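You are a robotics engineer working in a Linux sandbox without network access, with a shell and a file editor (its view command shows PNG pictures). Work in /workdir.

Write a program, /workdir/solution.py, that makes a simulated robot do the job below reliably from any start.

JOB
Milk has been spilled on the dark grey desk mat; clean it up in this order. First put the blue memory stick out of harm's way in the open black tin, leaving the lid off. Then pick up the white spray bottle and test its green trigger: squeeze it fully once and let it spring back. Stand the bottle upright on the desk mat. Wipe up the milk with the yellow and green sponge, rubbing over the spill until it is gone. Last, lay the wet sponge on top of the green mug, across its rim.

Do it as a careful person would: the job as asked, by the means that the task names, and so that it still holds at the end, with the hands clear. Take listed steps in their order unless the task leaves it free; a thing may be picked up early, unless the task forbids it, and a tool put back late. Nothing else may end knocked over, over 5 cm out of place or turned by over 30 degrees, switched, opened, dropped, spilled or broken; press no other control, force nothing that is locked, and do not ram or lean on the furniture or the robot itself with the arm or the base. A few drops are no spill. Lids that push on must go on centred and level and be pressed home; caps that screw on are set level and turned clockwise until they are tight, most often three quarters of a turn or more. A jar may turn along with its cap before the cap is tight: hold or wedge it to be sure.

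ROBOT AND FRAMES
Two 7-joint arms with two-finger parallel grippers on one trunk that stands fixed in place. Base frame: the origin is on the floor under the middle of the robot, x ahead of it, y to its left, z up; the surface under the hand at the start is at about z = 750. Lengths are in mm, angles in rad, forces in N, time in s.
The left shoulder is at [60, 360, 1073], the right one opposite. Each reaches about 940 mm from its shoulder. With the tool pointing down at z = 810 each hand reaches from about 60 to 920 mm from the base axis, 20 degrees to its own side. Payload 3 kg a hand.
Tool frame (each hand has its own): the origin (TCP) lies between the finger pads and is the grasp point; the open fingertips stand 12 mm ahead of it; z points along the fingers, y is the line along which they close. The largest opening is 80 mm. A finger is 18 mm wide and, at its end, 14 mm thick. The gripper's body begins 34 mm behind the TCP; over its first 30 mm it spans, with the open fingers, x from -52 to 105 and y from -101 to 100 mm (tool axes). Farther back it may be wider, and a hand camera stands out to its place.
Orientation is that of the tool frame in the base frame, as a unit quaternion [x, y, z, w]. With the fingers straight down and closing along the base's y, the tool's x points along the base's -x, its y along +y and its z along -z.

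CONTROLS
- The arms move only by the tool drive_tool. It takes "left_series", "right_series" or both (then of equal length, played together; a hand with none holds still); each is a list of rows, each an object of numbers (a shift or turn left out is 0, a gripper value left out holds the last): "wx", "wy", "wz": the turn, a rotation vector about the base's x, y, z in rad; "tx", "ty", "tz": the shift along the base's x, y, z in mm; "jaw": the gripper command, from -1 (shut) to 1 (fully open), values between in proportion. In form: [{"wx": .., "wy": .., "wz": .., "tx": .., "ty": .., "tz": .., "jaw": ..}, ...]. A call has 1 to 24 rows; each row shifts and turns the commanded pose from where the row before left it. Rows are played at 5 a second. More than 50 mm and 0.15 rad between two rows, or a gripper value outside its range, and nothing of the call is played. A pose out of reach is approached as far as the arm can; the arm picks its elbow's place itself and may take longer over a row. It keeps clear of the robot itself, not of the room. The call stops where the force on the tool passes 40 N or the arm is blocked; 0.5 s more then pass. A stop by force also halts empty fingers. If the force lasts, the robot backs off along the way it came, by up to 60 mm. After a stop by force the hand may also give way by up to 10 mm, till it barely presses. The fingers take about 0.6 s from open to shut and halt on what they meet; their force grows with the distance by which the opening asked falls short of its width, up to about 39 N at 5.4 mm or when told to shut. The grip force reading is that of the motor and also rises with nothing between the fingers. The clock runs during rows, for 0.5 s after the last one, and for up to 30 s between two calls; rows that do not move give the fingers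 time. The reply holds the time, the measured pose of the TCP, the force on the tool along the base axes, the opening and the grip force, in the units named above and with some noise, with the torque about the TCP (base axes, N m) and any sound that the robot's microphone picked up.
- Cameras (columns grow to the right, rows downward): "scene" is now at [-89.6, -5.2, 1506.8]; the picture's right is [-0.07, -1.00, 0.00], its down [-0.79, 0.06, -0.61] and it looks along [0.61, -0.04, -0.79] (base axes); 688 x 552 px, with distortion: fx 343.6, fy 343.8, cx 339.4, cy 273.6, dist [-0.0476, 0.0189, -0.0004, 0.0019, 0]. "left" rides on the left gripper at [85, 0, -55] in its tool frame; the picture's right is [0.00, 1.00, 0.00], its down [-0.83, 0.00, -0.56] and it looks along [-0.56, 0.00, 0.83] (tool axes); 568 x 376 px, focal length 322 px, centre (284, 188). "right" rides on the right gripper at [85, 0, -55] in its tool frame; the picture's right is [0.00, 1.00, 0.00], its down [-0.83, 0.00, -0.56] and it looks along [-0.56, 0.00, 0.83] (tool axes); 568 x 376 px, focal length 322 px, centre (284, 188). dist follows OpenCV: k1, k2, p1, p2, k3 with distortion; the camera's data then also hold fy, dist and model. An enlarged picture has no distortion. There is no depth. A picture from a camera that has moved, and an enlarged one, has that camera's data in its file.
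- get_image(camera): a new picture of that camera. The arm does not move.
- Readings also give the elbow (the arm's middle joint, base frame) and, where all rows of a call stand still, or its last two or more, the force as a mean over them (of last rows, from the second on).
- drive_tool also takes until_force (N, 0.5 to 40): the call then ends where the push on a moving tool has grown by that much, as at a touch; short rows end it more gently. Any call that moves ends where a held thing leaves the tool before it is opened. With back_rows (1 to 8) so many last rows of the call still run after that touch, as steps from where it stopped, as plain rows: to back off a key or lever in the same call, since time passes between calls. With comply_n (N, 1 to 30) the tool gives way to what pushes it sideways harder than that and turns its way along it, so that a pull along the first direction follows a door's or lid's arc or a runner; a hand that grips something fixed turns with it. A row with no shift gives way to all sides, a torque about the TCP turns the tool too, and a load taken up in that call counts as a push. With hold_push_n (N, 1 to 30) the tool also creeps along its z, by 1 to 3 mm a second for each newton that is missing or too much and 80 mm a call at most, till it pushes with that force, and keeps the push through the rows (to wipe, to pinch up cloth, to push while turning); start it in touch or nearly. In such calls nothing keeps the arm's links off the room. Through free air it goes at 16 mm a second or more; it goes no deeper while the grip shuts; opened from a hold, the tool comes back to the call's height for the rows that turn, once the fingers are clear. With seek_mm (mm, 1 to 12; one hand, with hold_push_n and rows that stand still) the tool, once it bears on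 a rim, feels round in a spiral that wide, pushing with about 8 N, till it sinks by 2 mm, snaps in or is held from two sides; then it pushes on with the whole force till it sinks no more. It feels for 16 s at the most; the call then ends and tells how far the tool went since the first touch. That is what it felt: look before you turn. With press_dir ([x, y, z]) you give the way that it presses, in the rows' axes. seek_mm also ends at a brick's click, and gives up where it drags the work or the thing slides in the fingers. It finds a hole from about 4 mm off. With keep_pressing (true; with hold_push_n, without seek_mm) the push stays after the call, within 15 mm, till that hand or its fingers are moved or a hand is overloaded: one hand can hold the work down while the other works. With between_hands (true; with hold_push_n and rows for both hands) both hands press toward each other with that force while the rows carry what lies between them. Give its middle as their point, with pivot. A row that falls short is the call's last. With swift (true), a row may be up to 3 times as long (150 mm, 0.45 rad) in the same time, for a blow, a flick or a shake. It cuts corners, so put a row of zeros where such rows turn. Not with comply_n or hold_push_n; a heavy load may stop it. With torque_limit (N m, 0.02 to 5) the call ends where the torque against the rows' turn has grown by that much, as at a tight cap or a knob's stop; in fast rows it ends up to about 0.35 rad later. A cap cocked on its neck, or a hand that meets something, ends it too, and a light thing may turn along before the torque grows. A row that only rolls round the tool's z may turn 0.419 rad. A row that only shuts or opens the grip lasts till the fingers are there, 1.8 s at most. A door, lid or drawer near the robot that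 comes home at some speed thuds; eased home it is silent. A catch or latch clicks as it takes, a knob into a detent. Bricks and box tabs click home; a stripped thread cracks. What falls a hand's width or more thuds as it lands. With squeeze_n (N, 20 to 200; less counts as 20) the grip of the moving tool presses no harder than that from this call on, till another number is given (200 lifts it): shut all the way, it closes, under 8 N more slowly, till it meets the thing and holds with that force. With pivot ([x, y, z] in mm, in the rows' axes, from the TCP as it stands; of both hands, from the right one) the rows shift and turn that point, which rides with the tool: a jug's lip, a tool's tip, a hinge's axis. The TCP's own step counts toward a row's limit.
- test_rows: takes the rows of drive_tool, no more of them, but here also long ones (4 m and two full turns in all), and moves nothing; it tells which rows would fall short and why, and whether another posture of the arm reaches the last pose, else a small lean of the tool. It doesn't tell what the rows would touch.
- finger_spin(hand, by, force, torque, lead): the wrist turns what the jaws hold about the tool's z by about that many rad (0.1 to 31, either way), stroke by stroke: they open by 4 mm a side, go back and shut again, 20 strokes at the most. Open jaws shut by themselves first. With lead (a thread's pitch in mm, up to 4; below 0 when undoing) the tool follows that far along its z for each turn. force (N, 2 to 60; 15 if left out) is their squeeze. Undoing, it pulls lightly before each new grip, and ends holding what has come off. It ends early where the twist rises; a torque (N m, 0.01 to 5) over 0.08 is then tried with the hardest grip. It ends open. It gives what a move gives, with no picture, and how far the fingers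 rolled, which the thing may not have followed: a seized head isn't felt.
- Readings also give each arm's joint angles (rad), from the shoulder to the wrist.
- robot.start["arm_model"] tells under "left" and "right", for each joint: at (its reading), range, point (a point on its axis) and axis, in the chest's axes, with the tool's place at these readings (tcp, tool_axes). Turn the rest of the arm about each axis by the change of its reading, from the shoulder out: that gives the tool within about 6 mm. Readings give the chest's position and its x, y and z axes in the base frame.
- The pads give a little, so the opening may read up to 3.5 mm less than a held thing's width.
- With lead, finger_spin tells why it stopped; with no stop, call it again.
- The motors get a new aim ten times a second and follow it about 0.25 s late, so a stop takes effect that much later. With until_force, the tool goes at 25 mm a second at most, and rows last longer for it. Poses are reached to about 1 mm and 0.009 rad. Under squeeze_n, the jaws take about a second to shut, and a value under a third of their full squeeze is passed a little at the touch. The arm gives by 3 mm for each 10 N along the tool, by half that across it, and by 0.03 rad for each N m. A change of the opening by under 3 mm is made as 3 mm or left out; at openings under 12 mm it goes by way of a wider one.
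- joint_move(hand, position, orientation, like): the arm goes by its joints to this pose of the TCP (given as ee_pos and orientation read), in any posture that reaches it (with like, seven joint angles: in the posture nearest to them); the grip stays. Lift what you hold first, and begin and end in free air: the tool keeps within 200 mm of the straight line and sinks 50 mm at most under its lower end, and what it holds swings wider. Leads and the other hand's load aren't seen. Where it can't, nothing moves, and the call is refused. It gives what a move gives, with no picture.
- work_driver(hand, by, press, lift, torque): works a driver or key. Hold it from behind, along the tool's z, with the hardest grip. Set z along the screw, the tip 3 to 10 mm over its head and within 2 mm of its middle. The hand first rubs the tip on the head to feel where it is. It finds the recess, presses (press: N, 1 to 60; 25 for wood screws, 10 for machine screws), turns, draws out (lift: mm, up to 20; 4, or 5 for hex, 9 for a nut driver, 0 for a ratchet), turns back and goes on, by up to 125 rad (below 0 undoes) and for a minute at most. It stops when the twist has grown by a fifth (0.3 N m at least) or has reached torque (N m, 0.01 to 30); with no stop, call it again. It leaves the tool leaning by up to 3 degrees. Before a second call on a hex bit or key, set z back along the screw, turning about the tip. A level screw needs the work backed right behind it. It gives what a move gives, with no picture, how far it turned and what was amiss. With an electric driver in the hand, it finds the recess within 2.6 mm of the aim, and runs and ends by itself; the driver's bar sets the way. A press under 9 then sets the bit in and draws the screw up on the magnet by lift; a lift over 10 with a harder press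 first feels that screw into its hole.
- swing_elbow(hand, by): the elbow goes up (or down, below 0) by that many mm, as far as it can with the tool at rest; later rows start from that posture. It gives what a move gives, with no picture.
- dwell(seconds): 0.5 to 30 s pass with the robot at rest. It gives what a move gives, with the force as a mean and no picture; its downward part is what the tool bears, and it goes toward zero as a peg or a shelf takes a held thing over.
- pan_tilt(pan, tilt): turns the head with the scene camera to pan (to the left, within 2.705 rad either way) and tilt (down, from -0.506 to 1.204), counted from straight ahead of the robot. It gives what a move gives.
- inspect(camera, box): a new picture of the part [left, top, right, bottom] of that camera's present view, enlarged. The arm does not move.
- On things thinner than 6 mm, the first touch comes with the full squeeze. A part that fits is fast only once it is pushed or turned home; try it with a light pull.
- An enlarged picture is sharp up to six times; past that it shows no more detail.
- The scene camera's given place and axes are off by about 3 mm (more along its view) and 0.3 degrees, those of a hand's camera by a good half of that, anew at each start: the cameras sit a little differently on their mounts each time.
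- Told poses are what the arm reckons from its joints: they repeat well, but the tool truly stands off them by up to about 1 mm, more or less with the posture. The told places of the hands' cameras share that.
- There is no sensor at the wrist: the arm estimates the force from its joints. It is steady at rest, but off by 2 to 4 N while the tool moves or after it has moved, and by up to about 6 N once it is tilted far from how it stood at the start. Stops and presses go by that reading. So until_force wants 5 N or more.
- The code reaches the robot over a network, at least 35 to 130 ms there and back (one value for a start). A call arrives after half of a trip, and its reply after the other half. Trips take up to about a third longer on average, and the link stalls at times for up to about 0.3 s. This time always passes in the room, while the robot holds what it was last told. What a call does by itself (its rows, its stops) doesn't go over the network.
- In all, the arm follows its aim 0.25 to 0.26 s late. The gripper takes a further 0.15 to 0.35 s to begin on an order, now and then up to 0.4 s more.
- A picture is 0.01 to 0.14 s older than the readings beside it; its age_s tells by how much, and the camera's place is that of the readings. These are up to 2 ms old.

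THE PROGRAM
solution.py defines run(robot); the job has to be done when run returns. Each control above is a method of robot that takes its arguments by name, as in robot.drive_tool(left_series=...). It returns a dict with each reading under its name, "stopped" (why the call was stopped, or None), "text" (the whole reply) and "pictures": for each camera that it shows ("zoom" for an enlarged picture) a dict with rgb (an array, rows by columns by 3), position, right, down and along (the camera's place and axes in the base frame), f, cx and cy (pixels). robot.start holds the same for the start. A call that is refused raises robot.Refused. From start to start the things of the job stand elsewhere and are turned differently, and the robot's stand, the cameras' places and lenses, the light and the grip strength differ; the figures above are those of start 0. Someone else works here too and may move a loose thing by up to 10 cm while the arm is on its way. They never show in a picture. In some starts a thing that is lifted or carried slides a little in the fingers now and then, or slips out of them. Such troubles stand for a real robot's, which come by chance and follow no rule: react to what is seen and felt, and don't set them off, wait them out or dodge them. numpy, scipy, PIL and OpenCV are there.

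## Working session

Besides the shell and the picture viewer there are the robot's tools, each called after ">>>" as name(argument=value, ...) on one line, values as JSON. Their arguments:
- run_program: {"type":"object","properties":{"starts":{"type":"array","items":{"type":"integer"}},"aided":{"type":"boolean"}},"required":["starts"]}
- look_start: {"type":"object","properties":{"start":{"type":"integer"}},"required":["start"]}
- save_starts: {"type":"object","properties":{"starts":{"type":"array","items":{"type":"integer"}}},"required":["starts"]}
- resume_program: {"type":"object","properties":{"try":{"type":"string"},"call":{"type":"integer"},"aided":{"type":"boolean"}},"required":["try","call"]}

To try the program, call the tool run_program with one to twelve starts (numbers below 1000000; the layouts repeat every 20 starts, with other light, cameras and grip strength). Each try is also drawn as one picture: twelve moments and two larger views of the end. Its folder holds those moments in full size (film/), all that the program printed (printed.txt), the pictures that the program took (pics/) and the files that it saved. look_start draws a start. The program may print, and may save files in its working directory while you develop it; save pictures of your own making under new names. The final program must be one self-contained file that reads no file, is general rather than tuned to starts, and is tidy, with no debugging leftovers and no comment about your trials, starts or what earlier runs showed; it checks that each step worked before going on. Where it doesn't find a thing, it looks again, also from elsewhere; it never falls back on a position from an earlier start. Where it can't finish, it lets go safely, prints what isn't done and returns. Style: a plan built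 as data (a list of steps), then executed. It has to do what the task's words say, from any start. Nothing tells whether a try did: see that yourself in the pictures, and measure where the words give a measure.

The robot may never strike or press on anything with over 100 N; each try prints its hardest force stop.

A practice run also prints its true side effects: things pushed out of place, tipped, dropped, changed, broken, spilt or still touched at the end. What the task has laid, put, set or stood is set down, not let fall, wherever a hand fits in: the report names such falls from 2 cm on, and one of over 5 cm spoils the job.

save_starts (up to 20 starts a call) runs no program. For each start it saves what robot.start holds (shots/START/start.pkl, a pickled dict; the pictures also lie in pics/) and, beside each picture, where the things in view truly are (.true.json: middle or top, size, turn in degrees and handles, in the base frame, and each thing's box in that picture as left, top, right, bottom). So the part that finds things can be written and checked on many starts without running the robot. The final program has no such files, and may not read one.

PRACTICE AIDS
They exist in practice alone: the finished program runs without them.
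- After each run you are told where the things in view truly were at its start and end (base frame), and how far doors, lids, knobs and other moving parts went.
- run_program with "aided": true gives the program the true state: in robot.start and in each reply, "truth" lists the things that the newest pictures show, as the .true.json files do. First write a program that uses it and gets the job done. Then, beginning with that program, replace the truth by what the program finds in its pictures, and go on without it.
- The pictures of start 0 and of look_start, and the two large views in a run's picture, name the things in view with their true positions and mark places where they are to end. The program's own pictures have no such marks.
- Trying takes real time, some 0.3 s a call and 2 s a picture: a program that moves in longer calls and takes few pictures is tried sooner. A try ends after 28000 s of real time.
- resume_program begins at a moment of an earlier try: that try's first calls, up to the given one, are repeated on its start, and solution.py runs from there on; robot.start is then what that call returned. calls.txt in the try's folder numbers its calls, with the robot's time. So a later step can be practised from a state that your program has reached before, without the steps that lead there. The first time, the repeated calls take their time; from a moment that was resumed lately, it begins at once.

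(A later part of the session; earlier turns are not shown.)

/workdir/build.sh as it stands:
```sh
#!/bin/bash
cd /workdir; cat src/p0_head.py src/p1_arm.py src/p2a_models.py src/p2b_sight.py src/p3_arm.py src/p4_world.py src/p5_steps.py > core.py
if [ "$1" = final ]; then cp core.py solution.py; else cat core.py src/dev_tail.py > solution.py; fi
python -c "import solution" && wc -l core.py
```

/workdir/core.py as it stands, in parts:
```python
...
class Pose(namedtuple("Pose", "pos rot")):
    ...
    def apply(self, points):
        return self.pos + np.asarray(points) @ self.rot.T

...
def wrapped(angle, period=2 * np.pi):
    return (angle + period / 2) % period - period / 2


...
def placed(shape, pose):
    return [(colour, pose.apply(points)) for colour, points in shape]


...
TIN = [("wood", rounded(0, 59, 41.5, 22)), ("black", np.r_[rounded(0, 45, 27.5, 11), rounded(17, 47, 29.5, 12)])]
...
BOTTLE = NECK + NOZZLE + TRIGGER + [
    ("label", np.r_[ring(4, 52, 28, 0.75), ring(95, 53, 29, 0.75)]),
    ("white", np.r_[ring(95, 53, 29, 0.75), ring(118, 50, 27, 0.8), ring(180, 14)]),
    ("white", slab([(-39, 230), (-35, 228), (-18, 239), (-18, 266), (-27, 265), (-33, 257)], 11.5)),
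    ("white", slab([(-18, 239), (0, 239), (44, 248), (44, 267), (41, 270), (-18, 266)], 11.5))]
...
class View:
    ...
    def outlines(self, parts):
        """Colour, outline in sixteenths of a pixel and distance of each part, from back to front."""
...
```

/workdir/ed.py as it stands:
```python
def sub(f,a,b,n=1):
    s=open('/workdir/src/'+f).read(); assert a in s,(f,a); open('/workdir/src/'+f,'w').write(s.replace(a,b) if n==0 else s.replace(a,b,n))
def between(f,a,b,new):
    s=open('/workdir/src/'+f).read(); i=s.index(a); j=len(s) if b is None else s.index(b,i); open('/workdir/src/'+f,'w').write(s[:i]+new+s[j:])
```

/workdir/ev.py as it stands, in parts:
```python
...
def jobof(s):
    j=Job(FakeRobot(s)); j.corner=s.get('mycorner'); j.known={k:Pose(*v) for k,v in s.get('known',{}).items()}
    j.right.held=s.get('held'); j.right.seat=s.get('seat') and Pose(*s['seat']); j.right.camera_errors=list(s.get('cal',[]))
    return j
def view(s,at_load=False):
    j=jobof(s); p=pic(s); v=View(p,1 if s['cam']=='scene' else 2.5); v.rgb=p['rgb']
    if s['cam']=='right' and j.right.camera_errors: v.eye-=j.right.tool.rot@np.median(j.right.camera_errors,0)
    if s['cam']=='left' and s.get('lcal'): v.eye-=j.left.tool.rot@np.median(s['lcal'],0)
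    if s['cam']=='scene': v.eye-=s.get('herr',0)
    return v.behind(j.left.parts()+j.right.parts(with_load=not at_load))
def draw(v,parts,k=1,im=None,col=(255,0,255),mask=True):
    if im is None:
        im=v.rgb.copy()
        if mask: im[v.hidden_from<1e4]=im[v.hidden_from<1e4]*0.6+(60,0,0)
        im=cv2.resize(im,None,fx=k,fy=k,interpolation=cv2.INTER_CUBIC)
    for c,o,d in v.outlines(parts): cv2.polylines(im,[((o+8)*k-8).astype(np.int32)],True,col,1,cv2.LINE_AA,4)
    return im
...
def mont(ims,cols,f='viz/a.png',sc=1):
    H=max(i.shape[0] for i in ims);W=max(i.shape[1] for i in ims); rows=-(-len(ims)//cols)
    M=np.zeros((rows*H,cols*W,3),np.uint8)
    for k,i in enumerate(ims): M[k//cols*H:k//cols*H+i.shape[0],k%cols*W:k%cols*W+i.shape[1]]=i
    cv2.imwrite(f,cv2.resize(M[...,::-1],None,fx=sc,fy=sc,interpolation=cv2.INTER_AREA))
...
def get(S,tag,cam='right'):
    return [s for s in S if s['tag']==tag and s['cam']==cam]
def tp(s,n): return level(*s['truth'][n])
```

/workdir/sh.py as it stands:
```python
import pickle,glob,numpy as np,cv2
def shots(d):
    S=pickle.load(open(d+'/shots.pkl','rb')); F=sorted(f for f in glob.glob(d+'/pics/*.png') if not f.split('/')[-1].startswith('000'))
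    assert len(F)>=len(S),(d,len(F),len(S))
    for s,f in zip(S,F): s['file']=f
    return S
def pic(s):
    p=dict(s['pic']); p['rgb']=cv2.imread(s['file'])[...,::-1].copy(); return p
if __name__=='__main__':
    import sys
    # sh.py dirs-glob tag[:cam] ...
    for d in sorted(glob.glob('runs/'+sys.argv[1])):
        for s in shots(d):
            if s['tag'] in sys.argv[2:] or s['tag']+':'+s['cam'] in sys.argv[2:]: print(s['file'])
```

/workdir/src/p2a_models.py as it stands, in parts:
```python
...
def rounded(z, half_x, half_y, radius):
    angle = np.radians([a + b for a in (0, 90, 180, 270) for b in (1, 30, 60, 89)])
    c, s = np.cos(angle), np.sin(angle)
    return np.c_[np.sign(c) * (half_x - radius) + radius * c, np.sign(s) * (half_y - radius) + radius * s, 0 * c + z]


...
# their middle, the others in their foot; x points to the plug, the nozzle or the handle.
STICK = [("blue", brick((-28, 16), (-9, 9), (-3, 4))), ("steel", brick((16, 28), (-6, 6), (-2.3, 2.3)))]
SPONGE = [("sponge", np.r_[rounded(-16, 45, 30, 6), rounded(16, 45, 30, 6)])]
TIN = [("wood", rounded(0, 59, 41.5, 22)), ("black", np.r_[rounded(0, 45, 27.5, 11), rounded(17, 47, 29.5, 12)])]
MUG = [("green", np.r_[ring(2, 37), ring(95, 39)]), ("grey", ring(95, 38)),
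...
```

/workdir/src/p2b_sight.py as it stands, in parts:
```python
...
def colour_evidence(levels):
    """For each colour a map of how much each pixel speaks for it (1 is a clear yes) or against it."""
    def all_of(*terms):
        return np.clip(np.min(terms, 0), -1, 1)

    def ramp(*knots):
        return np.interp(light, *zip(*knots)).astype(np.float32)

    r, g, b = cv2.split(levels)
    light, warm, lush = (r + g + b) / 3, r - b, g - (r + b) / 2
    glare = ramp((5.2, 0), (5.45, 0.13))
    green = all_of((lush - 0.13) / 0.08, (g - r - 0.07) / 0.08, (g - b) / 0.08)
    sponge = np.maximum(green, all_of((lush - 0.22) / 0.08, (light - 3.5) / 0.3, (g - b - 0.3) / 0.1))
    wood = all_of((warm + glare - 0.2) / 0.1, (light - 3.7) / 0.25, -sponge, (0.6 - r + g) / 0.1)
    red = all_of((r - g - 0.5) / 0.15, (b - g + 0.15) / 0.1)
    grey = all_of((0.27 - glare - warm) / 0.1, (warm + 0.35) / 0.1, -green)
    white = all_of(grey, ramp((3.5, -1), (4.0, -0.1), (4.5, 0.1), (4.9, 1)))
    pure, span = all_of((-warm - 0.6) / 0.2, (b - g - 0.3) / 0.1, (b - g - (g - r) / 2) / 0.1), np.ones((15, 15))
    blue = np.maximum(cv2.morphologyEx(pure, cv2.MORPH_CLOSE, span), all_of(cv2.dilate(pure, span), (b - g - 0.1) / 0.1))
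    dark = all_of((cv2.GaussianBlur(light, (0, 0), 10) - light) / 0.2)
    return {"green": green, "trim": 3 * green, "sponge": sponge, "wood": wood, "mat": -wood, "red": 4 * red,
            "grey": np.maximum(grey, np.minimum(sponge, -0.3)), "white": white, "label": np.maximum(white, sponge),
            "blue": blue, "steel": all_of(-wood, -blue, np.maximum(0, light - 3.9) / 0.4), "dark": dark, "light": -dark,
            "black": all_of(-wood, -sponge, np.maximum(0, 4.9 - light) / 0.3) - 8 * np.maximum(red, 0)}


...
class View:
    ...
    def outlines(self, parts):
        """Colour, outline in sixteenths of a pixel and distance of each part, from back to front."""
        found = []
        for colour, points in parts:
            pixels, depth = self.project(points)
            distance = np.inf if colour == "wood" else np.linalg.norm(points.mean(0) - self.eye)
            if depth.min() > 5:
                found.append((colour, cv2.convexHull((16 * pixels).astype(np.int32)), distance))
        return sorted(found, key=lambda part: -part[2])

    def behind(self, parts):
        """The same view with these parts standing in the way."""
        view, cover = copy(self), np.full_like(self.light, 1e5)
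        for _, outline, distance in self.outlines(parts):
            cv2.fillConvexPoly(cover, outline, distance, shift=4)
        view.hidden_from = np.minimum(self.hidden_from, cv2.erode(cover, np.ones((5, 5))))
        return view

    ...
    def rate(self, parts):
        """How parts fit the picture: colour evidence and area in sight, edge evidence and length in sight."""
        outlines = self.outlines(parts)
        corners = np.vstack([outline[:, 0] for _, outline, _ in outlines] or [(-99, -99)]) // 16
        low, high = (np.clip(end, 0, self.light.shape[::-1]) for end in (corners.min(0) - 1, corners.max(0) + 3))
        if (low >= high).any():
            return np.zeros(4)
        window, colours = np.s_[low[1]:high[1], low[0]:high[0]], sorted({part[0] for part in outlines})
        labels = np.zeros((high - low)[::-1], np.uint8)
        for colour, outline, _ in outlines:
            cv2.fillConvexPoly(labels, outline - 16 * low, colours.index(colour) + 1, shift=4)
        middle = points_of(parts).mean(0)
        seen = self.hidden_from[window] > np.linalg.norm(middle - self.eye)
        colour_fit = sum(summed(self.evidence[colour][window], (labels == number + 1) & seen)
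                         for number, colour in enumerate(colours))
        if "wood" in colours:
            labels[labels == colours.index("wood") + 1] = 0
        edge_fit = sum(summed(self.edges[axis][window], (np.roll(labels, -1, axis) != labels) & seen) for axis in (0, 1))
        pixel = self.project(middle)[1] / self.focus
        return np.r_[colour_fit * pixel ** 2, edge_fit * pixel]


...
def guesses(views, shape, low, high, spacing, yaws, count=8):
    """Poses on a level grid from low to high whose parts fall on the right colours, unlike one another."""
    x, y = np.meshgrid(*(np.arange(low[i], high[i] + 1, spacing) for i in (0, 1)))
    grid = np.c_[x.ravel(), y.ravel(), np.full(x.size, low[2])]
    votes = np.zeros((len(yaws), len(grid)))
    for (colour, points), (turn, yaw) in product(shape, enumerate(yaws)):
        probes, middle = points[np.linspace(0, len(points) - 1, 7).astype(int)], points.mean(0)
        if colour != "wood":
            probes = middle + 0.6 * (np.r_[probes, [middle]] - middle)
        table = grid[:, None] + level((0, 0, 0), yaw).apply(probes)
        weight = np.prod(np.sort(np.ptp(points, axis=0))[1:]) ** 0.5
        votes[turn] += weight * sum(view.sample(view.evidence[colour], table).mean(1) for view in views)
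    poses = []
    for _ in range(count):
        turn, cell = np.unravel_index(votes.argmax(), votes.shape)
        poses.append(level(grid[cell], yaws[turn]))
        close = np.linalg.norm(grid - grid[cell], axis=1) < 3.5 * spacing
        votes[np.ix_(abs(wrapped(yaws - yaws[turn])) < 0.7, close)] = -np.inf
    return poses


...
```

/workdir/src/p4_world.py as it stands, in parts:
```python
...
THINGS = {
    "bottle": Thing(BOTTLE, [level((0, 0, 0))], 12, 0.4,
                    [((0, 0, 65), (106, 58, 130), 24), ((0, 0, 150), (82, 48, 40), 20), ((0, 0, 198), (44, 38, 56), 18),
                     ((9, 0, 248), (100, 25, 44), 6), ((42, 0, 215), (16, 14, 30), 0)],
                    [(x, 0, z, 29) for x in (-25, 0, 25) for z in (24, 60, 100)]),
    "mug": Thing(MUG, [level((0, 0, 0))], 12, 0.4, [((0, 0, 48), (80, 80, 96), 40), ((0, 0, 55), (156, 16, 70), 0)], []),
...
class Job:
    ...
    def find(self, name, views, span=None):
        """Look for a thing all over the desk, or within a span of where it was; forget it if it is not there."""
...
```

View /workdir/viz/a.png

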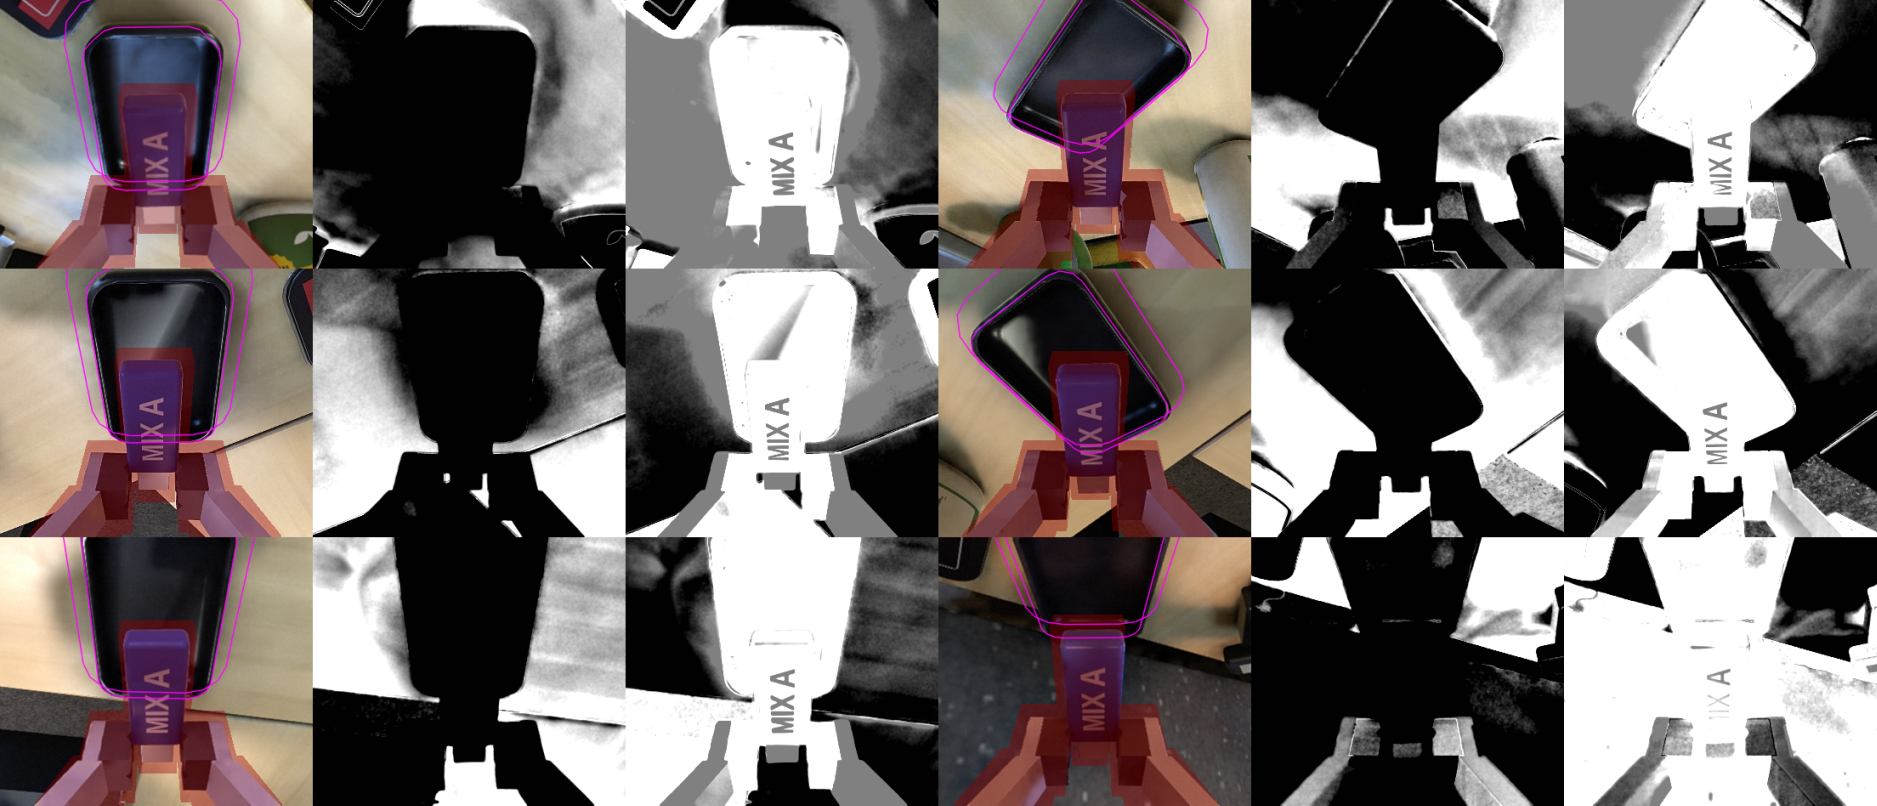

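```bash
cd /workdir && grep -E "stick|tin|choose|STOP" runs/017_start20/log.txt | sed -n 1,22p | cut -c1-170; echo; grep -E "stick|tin|STOP|choose" runs/017_start23/log.txt | sed -n 1,22p | cut -c1-170; echo; sed -n '/^ 63/,/^ 67/p' runs/017_start16/log.txt | cut -c1-170; sed -n '/^ 78/,/^ 88/p' runs/017_start13/log.txt | cut -c1-170
cat > t17.py <<'E'
from ev import *
ims=[]
for st in (20,23,21,22):
    S=shots('runs/017_start%d'%st)
    s=[s for s in S if s['cam']=='right' and s['tag']=='stow_stick'][-1]
    v=view(s); ims.append(v.rgb)
mont(ims,2)
E
python t17.py
```

```text
 12 choose [0] [ 399.4 -605.8 1150. ] z [   0.    0. -100.] room 112 [-0.6 -0.4  0.   2.3  0.   1.3 -0.6]
 16 find tin None ev 0.84 16474 [ 450.8 -617.2  750. ] 162  err [ 0.8 -1.2  0. ] -0.1
 16 find stick None ev 0.53 2065 [ 645.9 -717.1  759. ] 77 SIDE err [-2.1 -0.1  5. ] 1.5
 18 ===== stow_stick 21.9 cpu 6
 19 choose [5] [ 648.  -702.1  764. ] z [   0.    0. -100.] room 24 [-0.5  0.7  0.   1.7 -0.   0.8 -1.9]
 23 find stick 30 ev 0.89 1057 [ 647.3 -718.4  754. ] 76  err [-0.7 -1.4  0. ] 1.0
 28 down stick [-0.1 -0.  -0.1] ev 0.95 928 grip at [15.   1.5 10. ]
 30 take stick 17.1 24.0
 32 load right stick ev 0.91 926 shift [ 0.2  0.9 -0.2] turn [-0.7  0.2  0. ] err [-0.7  0.5 -0.3] -0.9 head 
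 32 choose [279] [ 439.9 -613.6  767.3] z [   0.    0. -100.] room 34 [-1.5  0.4  0.8  2.5 -0.7  0.5 -2.3]
 36 find tin 30 ev 0.55 6514 NOTFOUND
 36 SETBACK the tin is not to be seen
 37 choose [0] [ 391.4 -605.2 1150. ] z [   0.    0. -100.] room 137 [-0.6 -0.5 -0.   2.3 -0.   1.3 -0.6]
 41 find tin None ev 0.83 16358 [ 450.7 -617.9  750. ] 161  err [ 0.7 -1.9  0. ] -1.0
 42 load right stick ev 0.91 936 shift [1.3 0.  0.1] turn [ 0.  -1.4 -0. ] err [ 1.7 -0.1 -0.1] -0.8 head 
 42 choose [90] [ 460.6 -621.3  767.2] z [   0.    0. -100.] room 37 [-1.4  0.4  0.8  2.4 -0.7  0.5  0.8]
 46 find tin 30 ev 0.92 6552 [ 450.1 -616.9  750. ] 162  err [ 0.  -0.9  0. ] -0.2
 49 STOP drive_tool stopped in row 6 (right hand): the force on the tool changed [ 460.4 -621.3  770.8] 17.1 24.0
 49 release stick [ 460.4 -621.3  770.8] [ 452.8 -611.1  760.8] [0.0, -0.4, 2.1]
 52 find tin 10 ev 0.92 8841 [ 449.5 -617.6  750. ] 160  err [ 0.5 -0.7  0. ] 0.5
 52 find stick 30 ev 0.87 1057 [ 453.  -612.8  758. ] -48  err [ 1.  -2.8 -6. ] 4.3
 53 choose [0] [ 490.8 -473.2 1000. ] z [   0.    0. -100.] room 181 [-0.3 -0.3  0.   2.4  0.   1.1 -3.2]

 12 choose [0] [ 486.1 -553.3 1150. ] z [   0.    0. -100.] room 112 [-0.4 -0.3  0.   2.2 -0.   1.2 -0.4]
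 16 find tin None ev 0.81 15465 [ 593.3 -740.   750. ] -62  err [ 2.3 -3.   0. ] -1.6
 16 find stick None ev 0.41 2128 [ 745.6 -665.   759. ] 75 SIDE err [-2.3  2.   5. ] 0.1
 16 choose [0] [ 596.9 -649.1 1150. ] z [   0.    0. -100.] room 41 [-0.5  0.1  0.   1.7  0.   1.3 -0.5]
 20 find tin None ev 0.80 31818 [ 592.4 -737.6  750. ] 119  err [ 1.4 -0.6  0. ] -1.3
 20 find stick None ev 0.54 3696 [ 750.  -666.3  754. ] 75  err [2.  0.7 0. ] -0.3
 22 ===== stow_stick 35.7 cpu 15
 23 choose [5] [ 754.  -651.8  764. ] z [   0.    0. -100.] room 25 [-0.4  0.9  0.   1.2 -0.   1.  -1.7]
 27 find stick 30 ev 0.87 1057 [ 748.1 -666.6  754. ] 75  err [0.1 0.4 0. ] 0.1
 31 down stick [ 0.5  0.1 -0.4] ev 0.85 930 grip at [15.   1.5 10. ]
 33 take stick 17.1 34.7
 35 load right stick ev 0.97 906 shift [ 1.4  5.2 -4.8] turn [ 3.4 -0.9  0. ] err [ 1.4  5.5 -5.3] -0.9 head 
 35 choose [2] [ 587.8 -729.2  789.6] z [ 24.  -43.9 -86.6] room 26 [-0.7  0.6  0.1  2.  -1.2  0.2  1.6]
 41 find tin 30 ev 0.79 6790 [ 599.8 -748.1  750. ] -61  err [  8.8 -11.1   0. ] -0.6
 44 release stick [ 594.8 -740.1  788.1] [ 594.2 -738.8  770.5] [-0.3, -0.5, 1.3]
 45 MOVED stick [ 590. -732.  772.] -> [ 595. -749.  758.] -0.96 tilt 90
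 47 find tin 10 ev 0.77 6539 [ 613.8 -774.6  750. ] -62  err [ 22.8 -37.7   0. ] -1.7
 47 find stick 30 ev 0.74 1022 [ 604.5 -757.2  758. ] -52  err [ 9.5 -8.2  0. ] 2.8
 48 choose [0] [ 546.3 -478.1 1000. ] z [   0.    0. -100.] room 222 [-0.2 -0.1  0.   2.2  0.   1.1  0.3]
 79 STOP drive_tool stopped in row 10 (right hand): the force on the tool change [ 573.9   16.5 1005.3] 24.0 34.5
 83 choose [1] [ 701.5 -279.9  778. ] z [   0.    0. -100.] room 68 [ 0.1  0.5  0.   1.8 -0.   0.8  1.7]
 96 choose [0] [ 716.9 -269.1  860. ] z [   0.    0. -100.] room 35 [ 0.1  0.6  0.   1.8 -0.   0.8  1.7]

 63 find tin 30 ev 0.56 5995 NOTFOUND
 63 SETBACK the tin is not to be seen
 64 choose [0] [ 391.4 -553.6 1150. ] z [   0.    0. -100.] room 127 [-0.5 -0.6 -0.   2.4 -0.   1.3 -0.5]
 66 SETBACK joint_move was refused: it found no way there; nothing moved
 67 choose [0] [ 391.4 -553.6 1150. ] z [   0.    0. -100.] room 127 [-0.5 -0.6 -0.   2.4 -0.   1.3 -0.5]
 78 MOVED bottle [469.5  17.  755. ] -> [464.5  18.  754. ] 3.14 tilt 0
 80 find bottle 20 ev 1.25 5536 [463.6  17.9 754. ] -180  err [-0.9 -0.1  0. ] 0.4
 80 ===== wipe_milk 100.9 cpu 12
 81 SETBACK there is no room for the hand
 82 choose [0] [ 395.9 -553.4 1150. ] z [   0.    0. -100.] room 137 [-0.5 -0.5  0.   2.4  0.   1.3 -0.5]
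 86 find bottle None ev 0.94 10094 [464.8  16.9 754. ] -180  err [ 0.3 -1.1  0. ] 0.2
 86 find mug None ev 0.82 17712 [ 668. -472.  750.] 9  err [ 2.1 -0.3  0. ] -166.5
 86 find sponge None ev 0.79 13727 [ 601.5 -279.3  770. ] 91  err [1.5 0.7 0. ] 0.6
 87 choose [1] [ 601.5 -279.3  778. ] z [   0.    0. -100.] room 74 [ 0.1  0.3  0.   2.2 -0.   0.6 -1.4]
 91 find sponge 30 ev 0.99 6390 [ 602.3 -280.   770. ] 90  err [2.3 0.  0. ] 0.3
 95 down sponge [-0.1 -0.3 -0.3] ev 0.98 5665 grip at [0. 0. 8.]
 97 take sponge 34.8 9.4
 98 choose [0] [ 615.9 -269.4  860. ] z [   0.    0. -100.] room 48 [ 0.2  0.4 -0.   2.2  0.   0.6  1.7]
101 corner [ 363.2 -330.5    0. ] ev 0.96 17785 [-0.8 -0.5  0. ]
101 milk 564 901 [58. 26.] [116.  94.]
101 choose [0] [ 451.9 -269.4  775.1] z [   0.    0. -100.] room 19 [ 0.2  0.1 -0.   2.7  0.   0.3  1.8]
114 choose [0] [ 615.9 -269.4  860. ] z [   0.    0. -100.] room 48 [ 0.2  0.4 -0.   2.2  0.   0.6  1.7]
117 corner [ 363.4 -330.6    0. ] ev 0.96 17745 [-0.6 -0.6  0. ]
117 milk 564 0
117 ===== lay_sponge 165.9 cpu 15
117 choose [5] [ 668.  -471.9  868.6] z [   0.    0. -100.] room 46 [-0.2  0.3 -0.   1.9  0.   0.9  0.3]
123 find mug 30 ev 0.80 12511 [ 664.2 -471.6  750. ] -34  err [-1.7  0.   0. ] 151.1
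126 release sponge [ 664.6 -471.7  868.2] [ 664.7 -471.7  859.7] [-1.0, 0.6, 1.5]
129 find sponge 20 ev 0.97 6304 [ 668.2 -472.3  861. ] -30  err [ 4.2 -0.3  0. ] 0.4
129 ===== stand_back 180.5 cpu 17
130 choose [0] [ 395.9 -553.4 1150. ] z [   0.    0. -100.] room 137 [-0.5 -0.5  0.   2.4  0.   1.3 -0.5]
134 find bottle None ev 0.95 10068 [465.   17.1 754. ] -180  err [ 0.5 -0.9  0. ] 0.3
134 find mug None ev 0.80 8543 [ 667.6 -471.9  750. ] -13  err [ 1.6 -0.2  0. ] 172.5
134 find sponge None ev 0.81 10435 [ 665.5 -472.4  861. ] 149  err [ 1.5 -0.4  0. ] 0.3
134 find tin None ev 0.75 17057 [ 414.8 -580.6  750. ] 99  err [0.8 0.4 0. ] 1.4
134 find stick None ev 0.86 2197 [ 415.4 -588.8  758. ] -79  err [0.4 0.2 0. ] 0.5
134 END 186.0 cal [[0.2, 0.6, 0.3], [-0.0, 0.9, -0.1], [-0.1, 0.6, -0.2], [0.4, -0.3, 0.7], [0.0, 0.8, 0.0]] left [[0.6, 2.2, 0.9], [0.6, 2.6, 1.0], [0.6, 2.0, 0.9]] head
```

View /workdir/viz/a.png

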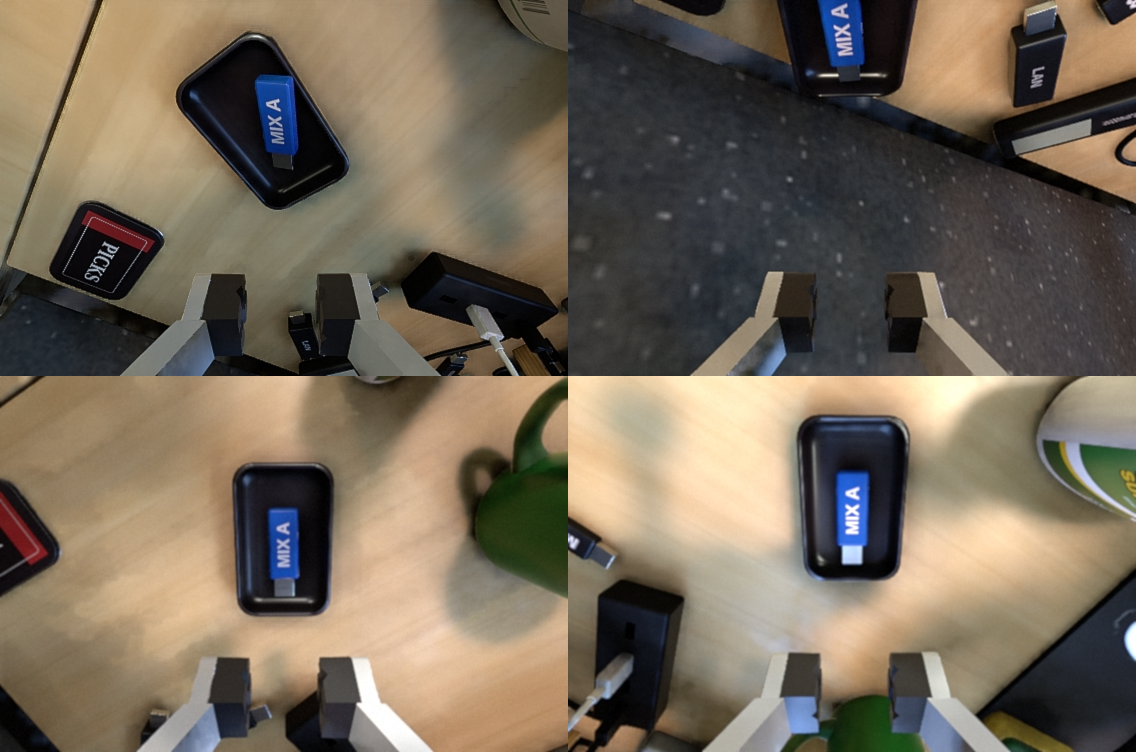

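```bash
cd /workdir && grep -E "^ *6[2-7]" runs/017_start16/calls.txt | cut -c1-400; grep -E "choose" runs/017_start16/log.txt | sed -n 3,9p; grep -E "^ 16 |^ 20 " runs/017_start13/log.txt runs/017_start9/log.txt runs/017_start23/log.txt | cut -c1-150
cat > t17.py <<'E'
from ev import *
ims=[]
for st in (13,9,23):
    S=shots('runs/017_start%d'%st)
    for s in [s for s in S if s['n'] in (14,16) and s['cam']!='left']:
        v=view(s); im=draw(v,[p for n in ('sponge','bottle','mug') for p in placed(THINGS[n].shape,tp(s,n))]); ims.append(im)
mont(ims,2,sc=0.9)
E
python t17.py
```

```text
62 81.9 s pan_tilt
63 82.0 s inspect
64 85.2 s drive_tool
65 87.8 s joint_move
66 89.8 s drive_tool
67 91.6 s drive_tool
 31 choose [29] [ 433.8 -623.8  768.9] z [   0.    0. -100.] room 34 [-1.5  0.4  0.8  2.5 -0.7  0.5 -0.9]
 38 choose [0] [ 391.4 -553.6 1150. ] z [   0.    0. -100.] room 127 [-0.5 -0.6 -0.   2.4 -0.   1.3 -0.5]
 43 choose [217] [ 435.2 -622.3  768.3] z [   0.    0. -100.] room 40 [-1.8  0.6  1.1  2.5 -1.   0.6 -0.6]
 50 choose [0] [ 391.4 -553.6 1150. ] z [   0.    0. -100.] room 128 [-0.5 -0.6 -0.   2.4 -0.   1.3 -0.5]
 57 choose [29] [ 434.2 -623.2  770.2] z [   0.    0. -100.] room 42 [-1.8  0.6  1.1  2.5 -1.   0.6 -0.7]
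 64 choose [0] [ 391.4 -553.6 1150. ] z [   0.    0. -100.] room 127 [-0.5 -0.6 -0.   2.4 -0.   1.3 -0.5]
 67 choose [0] [ 391.4 -553.6 1150. ] z [   0.    0. -100.] room 127 [-0.5 -0.6 -0.   2.4 -0.   1.3 -0.5]
runs/017_start13/log.txt: 16 corner [ 365.9 -329.4    0. ] ev 0.93 16667 [1.9 0.6 0. ]
runs/017_start13/log.txt: 16 corner [ 364.3 -321.8    0. ] ev 0.93 18569 [0.3 8.2 0. ]
runs/017_start13/log.txt: 16 find bottle None ev 0.86 29711 [ 511.2 -489.8  750. ] 71  err [2.1 0.6 0. ] -0.1
runs/017_start13/log.txt: 16 find mug None ev 0.53 18150 [ 620.6 -277.5  754. ] 176  err [-45.3 194.1   4. ] 1.1
runs/017_start13/log.txt: 16 find sponge None ev 0.76 5926 [ 676.9 -476.2  766. ] -17  err [  76.8 -196.2   -4. ] 73.1
runs/017_start13/log.txt: 16 find tin None ev 0.80 16956 [ 415.1 -580.7  750. ] 100  err [1.1 0.3 0. ] 0.6
runs/017_start13/log.txt: 16 find stick None ev 0.53 2093 [ 650.8 -667.4  754. ] 74  err [ 2.8 -0.4  0. ] -0.6
runs/017_start9/log.txt: 16 corner [ 368.1 -380.1    0. ] ev 0.93 16269 [ 4.1 -0.1  0. ]
runs/017_start9/log.txt: 16 corner [ 367.7 -383.6    0. ] ev 0.89 18217 [ 3.7 -3.6  0. ]
runs/017_start9/log.txt: 16 find bottle None ev 0.65 23948 [ 455.7 -565.1  750. ] -8  err [3.1 0.5 0. ] 0.6
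runs/017_start9/log.txt: 16 find mug None ev 0.47 18785 [ 618.6 -327.1  754. ] 9  err [ 10.6 196.5   4. ] 4.4
runs/017_start9/log.txt: 16 find sponge None ev 0.00 12427 NOTFOUND
runs/017_start9/log.txt: 16 find tin None ev 0.85 15091 [ 513.3 -786.3  750. ] 88  err [ 3.3 -0.3  0. ] 1.1
runs/017_start9/log.txt: 16 find stick None ev 0.53 1472 [ 645.4 -714.8  759. ] 75 SIDE err [-2.6  2.2  5. ] 0.0
runs/017_start9/log.txt: 16 choose [0] [ 498.1 -700.1 1150. ] z [   0.    0. -100.] room 41 [-0.7 -0.  -0.   1.9 -0.   1.3 -0.7]
runs/017_start9/log.txt: 20 find bottle None ev 0.68 49948 [ 455.5 -565.5  750. ] -9  err [3.  0.1 0. ] 0.5
runs/017_start9/log.txt: 20 find mug None ev 0.79 28321 [ 612.4 -522.8  750. ] 5  err [4.3 0.9 0. ] -0.2
runs/017_start9/log.txt: 20 find sponge None ev 0.90 25726 [ 602.3 -329.2  770. ] -90  err [2.3 0.8 0. ] 0.2
runs/017_start9/log.txt: 20 find tin None ev 0.83 31115 [ 512.9 -785.7  750. ] 88  err [2.9 0.3 0. ] 1.4
runs/017_start9/log.txt: 20 find stick None ev 0.50 3191 [ 650.1 -716.6  754. ] 76  err [2.1 0.4 0. ] 1.1
runs/017_start23/log.txt: 16 corner [ 466.9 -329.1    0. ] ev 0.83 16199 [2.9 0.9 0. ]
runs/017_start23/log.txt: 16 corner [ 455.8 -328.8    0. ] ev 0.84 17602 [-8.2  1.2  0. ]
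runs/017_start23/log.txt: 16 find bottle None ev 0.34 22246 NOTFOUND
runs/017_start23/log.txt: 16 find mug None ev 0.46 18144 [ 719.6 -277.6  754. ] 178  err [-28.2 110.7   4. ] -9.7
runs/017_start23/log.txt: 16 find sponge None ev 0.31 12336 NOTFOUND
runs/017_start23/log.txt: 16 find tin None ev 0.81 15465 [ 593.3 -740.   750. ] -62  err [ 2.3 -3.   0. ] -1.6
runs/017_start23/log.txt: 16 find stick None ev 0.41 2128 [ 745.6 -665.   759. ] 75 SIDE err [-2.3  2.   5. ] 0.1
runs/017_start23/log.txt: 16 choose [0] [ 596.9 -649.1 1150. ] z [   0.    0. -100.] room 41 [-0.5  0.1  0.   1.7  0.   1.3 -0.5]
runs/017_start23/log.txt: 20 find bottle None ev 0.40 40048 [ 546.3 -478.1  750. ] 150  err [1.1 2.2 0. ] -0.4
runs/017_start23/log.txt: 20 find mug None ev 0.79 31011 [ 748.9 -388.3  750. ] -174  err [1. 0. 0.] -2.2
runs/017_start23/log.txt: 20 find sponge None ev 0.86 25747 [ 701.5 -279.9  770. ] -90  err [1.5 0.  0. ] 0.2
runs/017_start23/log.txt: 20 find tin None ev 0.80 31818 [ 592.4 -737.6  750. ] 119  err [ 1.4 -0.6  0. ] -1.3
runs/017_start23/log.txt: 20 find stick None ev 0.54 3696 [ 750.  -666.3  754. ] 75  err [2.  0.7 0. ] -0.3
```

View /workdir/viz/a.png

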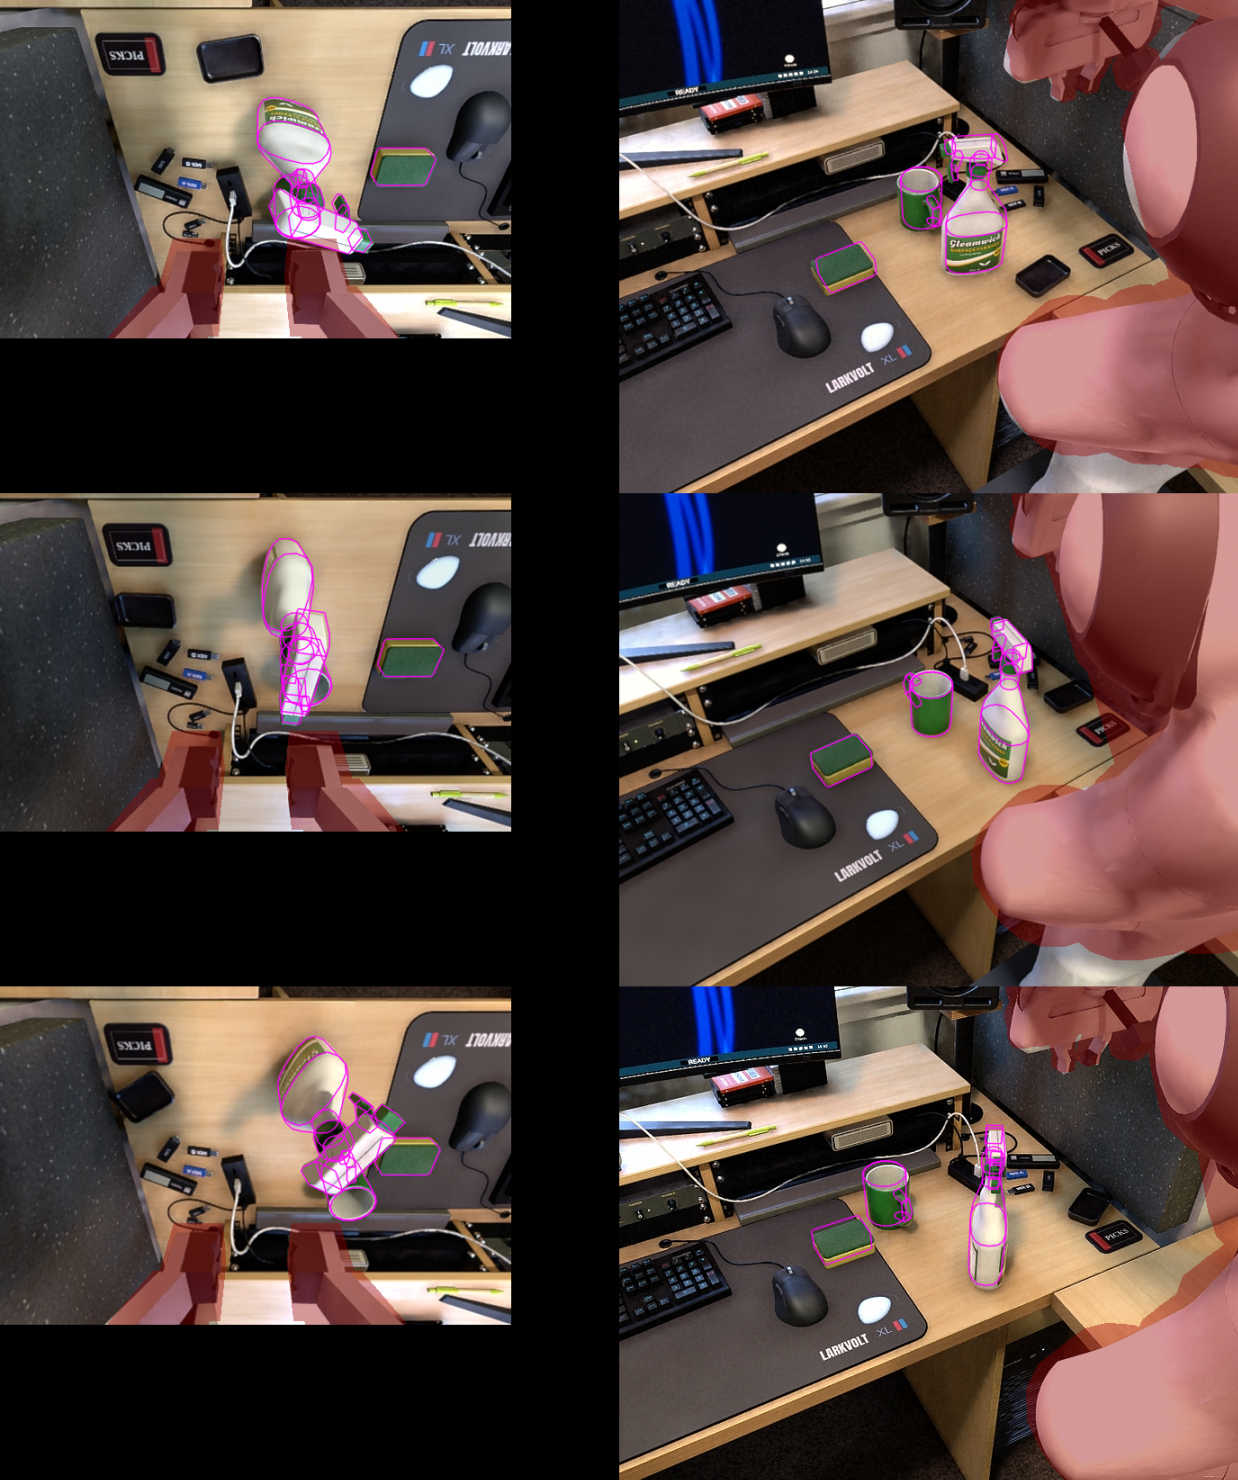

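```bash
cd /workdir && cat > t18.py <<'E'
from ev import *
# colour statistics of the parts in the survey views and close views
def mask(v,parts,er=2):
    m=np.zeros(v.light.shape,np.uint8)
    for c,o,d in v.outlines(parts): cv2.fillConvexPoly(m,o,1,shift=4)
    return m
RUNS=sorted(glob.glob('runs/01[67]_*'))
for d in RUNS:
    S=shots(d); out=[]
    for s in [s for s in S if s['n'] in (14,16) and s['cam']!='left']+[s for s in S if s['cam']=='right' and s['held']=='stick'][1:2]:
        v=view(s); L=np.log(cv2.GaussianBlur(v.rgb.astype(np.float32),(0,0),.7)+8); r,g,b=cv2.split(L); warm=r-b; light=v.light
        ok=(light>4.3)&(light<5.4)&(v.hidden_from>1e4)
        B=cv2.erode(mask(v,placed(BOTTLE[-3:-2],tp(s,'bottle'))),np.ones((5,5)))>0
        W=(mask(v,placed(TIN[:1],tp(s,'tin')))>0)&~(cv2.dilate(mask(v,placed(TIN[1:],tp(s,'tin'))),np.ones((7,7)))>0)&(v.hidden_from>1e4)
        pc=lambda x,q: np.percentile(x,q) if len(x) else np.zeros(len(q))
        out.append('%s all %s bottle %s ring %s L%s'%(s['cam'][0],(pc(warm[ok],[50,80])*100).astype(int),(pc(warm[B],[50,85])*100).astype(int),(pc(warm[W],[20,50])*100).astype(int),pc(light[W],[20,50])))
    print(d[-2:],' | '.join(out))
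E
python t18.py
```

```text
11 r all [24 32] bottle [ 1 12] ring [22 34] L[4.9 5. ] | s all [ 4 35] bottle [-1  0] ring [ 2 27] L[4.9 5. ] | r all [16 34] bottle [0 0] ring [13 26] L[4.5 4.8]
12 r all [10 31] bottle [ 2 11] ring [25 29] L[5.2 5.3] | s all [27 48] bottle [ 9 18] ring [40 43] L[4.8 4.9] | r all [25 29] bottle [0 0] ring [17 26] L[4.6 4.8]
15 r all [34 45] bottle [15 25] ring [33 39] L[5.1 5.2] | s all [15 48] bottle [10 12] ring [13 39] L[4.8 5. ] | r all [29 43] bottle [0 0] ring [22 43] L[4.5 4.7]
t8 r all [35 43] bottle [19 31] ring [36 44] L[5.  5.1] | s all [13 39] bottle [ 0 11] ring [28 39] L[4.7 4.9] | r all [33 40] bottle [0 0] ring [20 26] L[4.7 4.9]
13 r all [28 33] bottle [0 1] ring [31 33] L[5.1 5.1] | s all [22 50] bottle [13 15] ring [50 52] L[4.8 4.9] | r all [33 36] bottle [0 0] ring [29 32] L[5.1 5.2]
16 r all [13 22] bottle [-7 -1] ring [19 22] L[4.9 5.1] | s all [ 8 35] bottle [-2  1] ring [30 33] L[4.9 5. ] | r all [15 23] bottle [0 0] ring [ 0 19] L[4.4 4.8]
17 r all [24 31] bottle [0 4] ring [22 25] L[5.1 5.2] | s all [14 38] bottle [0 2] ring [ 1 33] L[4.9 5. ] | r all [21 28] bottle [0 0] ring [-2 18] L[3.9 4.7]
18 r all [22 28] bottle [-3  4] ring [23 27] L[4.9 5.1] | s all [ 8 34] bottle [-4 -3] ring [28 30] L[4.9 5. ] | r all [20 27] bottle [0 0] ring [11 13] L[4.7 4.8]
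19 r all [22 33] bottle [0 2] ring [28 29] L[5.2 5.3] | s all [ 3 38] bottle [4 5] ring [37 38] L[5.  5.1] | r all [25 30] bottle [0 0] ring [19 21] L[4.8 4.9]
20 r all [29 40] bottle [11 22] ring [34 40] L[4.8 5. ] | s all [15 49] bottle [11 12] ring [44 51] L[5. 5.] | r all [25 37] bottle [0 0] ring [ 7 20] L[4.2 4.5]
21 r all [34 42] bottle [ 9 13] ring [34 43] L[4.9 5. ] | s all [10 36] bottle [-3 -1] ring [-2  1] L[5.  5.2] | r all [38 46] bottle [0 0] ring [31 38] L[4.8 4.9]
22 r all [25 37] bottle [ 6 10] ring [27 31] L[5.1 5.2] | s all [18 47] bottle [ 9 10] ring [ 9 39] L[4.6 5. ] | r all [30 37] bottle [0 0] ring [21 33] L[4.9 5.1]
23 r all [36 49] bottle [21 33] ring [37 42] L[4.1 4.4] | s all [25 56] bottle [15 19] ring [41 46] L[3.9 4.2] | r all [41 48] bottle [0 0] ring [32 45] L[3.9 4.7]
t9 r all [30 40] bottle [ 8 20] ring [27 40] L[4.6 4.7] | s all [21 54] bottle [13 15] ring [38 41] L[4.6 4.7] | r all [30 42] bottle [0 0] ring [19 25] L[4.7 4.9]
```

```bash
cd /workdir && python - <<'E'
from ed import *
f='p2b_sight.py'
sub(f,'''    light, warm, lush = (r + g + b) / 3, r - b, g - (r + b) / 2
''','''    light = (r + g + b) / 3
    # The desk's wood is the warmest large surface, which tells the camera's colour cast.
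    cast = np.clip(np.percentile((r - b) * (abs(light - 4.85) < 0.55), 92) - 0.38, -0.12, 0.15)
    r, b = r - cast / 2, b + cast / 2
    warm, lush = r - b, g - (r + b) / 2
''')
sub(f,'''    sponge = np.maximum(green, all_of((lush - 0.22) / 0.08, (light - 3.5) / 0.3, (g - b - 0.3) / 0.1))
''','''    yellow = all_of((lush - 0.2) / 0.08, (light - 3.3) / 0.3, (g - b - 0.3) / 0.1, (r - g + 0.15) / 0.08)
    sponge = np.maximum(green, yellow)
''')
sub(f,'''"sponge": sponge, "wood": wood,''','''"yellow": yellow, "wood": wood, "desk": np.maximum(wood, all_of((light - 4.5) / 0.3, -sponge)),''')
sub(f,'''"grey": np.maximum(grey, np.minimum(sponge, -0.3)), ''','''"grey": np.maximum(white, np.minimum(sponge, -0.3)), ''')
sub(f,'distance = np.inf if colour == "wood" else','distance = np.inf if colour in GROUNDS else')
sub(f,'''        if "wood" in colours:
            labels[labels == colours.index("wood") + 1] = 0
''','''        for colour in GROUNDS.intersection(colours):
            labels[labels == colours.index(colour) + 1] = 0
''')
sub(f,'''if colour != "wood":''','''if colour not in GROUNDS:''')
f='p2a_models.py'
sub(f,'''SPONGE = [("sponge", np.r_[rounded(-16, 45, 30, 6), rounded(16, 45, 30, 6)])]
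TIN = [("wood",''','''SPONGE = [("yellow", np.r_[rounded(-16, 45, 30, 6), rounded(8, 45, 30, 6)]),
          ("green", np.r_[rounded(8, 45, 30, 6), rounded(16, 45, 30, 6)])]
TIN = [("desk",''')
sub(f,'''STICK = [''','''GROUNDS = {"wood", "desk"}  # the colours of parts that stand for the bare surface round a thing
STICK = [''')
E
./build.sh; cat > t19.py <<'E'
from ev import *
import sys
RUNS=sorted(sum([glob.glob('runs/%s*'%p) for p in sys.argv[1:]],[]))
M={}
_m=match
def match(v,s,p): M['m']=_m(v,s,p); return M['m']
PER=dict(bottle=2,mug=2,sponge=1,tin=1,stick=2)
def err(n,p,t): return '%5.1f %4d'%(np.linalg.norm((p.pos-t.pos)[:2]),np.degrees(wrapped(p.yaw-t.yaw,PER[n]*np.pi)))
for d in RUNS:
    S=shots(d); ss=[s for s in S if s['n'] in (14,16) and s['cam']!='left']; nxt=[s for s in S if s['n']>16][0]
    ss[1]['herr']=nxt['herr']; V=[view(s) for s in ss]; j=jobof(nxt); j.known={}; out=[]
    for n in THINGS:
        j.find(n,V); p=j.known.get(n); t=tp(ss[1],n); o='%s %.2f %s'%(n,M['m'][0],'   NONE   ' if p is None else err(n,p,t))
        # absent test
        k=dict(j.known); j.known.pop(n,None); V2=[]
        for v in V:
            c=[('',v.eye+(t.apply(1.25*(q-q.mean(0))+q.mean(0))-v.eye)*0.2) for c,q in THINGS[n].shape if c not in GROUNDS]; V2.append(v.behind(c))
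        j.find(n,V2); o+=' (%.2f)'%M['m'][0]; j.known=k; out.append(o)
    print(d[-2:],'|'.join(out),flush=True)
E
time python t19.py 016 017
```

```text
1235 core.pyTraceback (most recent call last):
  File "/workdir/t19.py", line 13, in <module>
    j.find(n,V); p=j.known.get(n); t=tp(ss[1],n); o='%s %.2f %s'%(n,M['m'][0],'   NONE   ' if p is None else err(n,p,t))
                                                                    ~^^^^^
KeyError: 'm'

real	0m1.730s
user	0m1.848s
sys	0m0.044s
```

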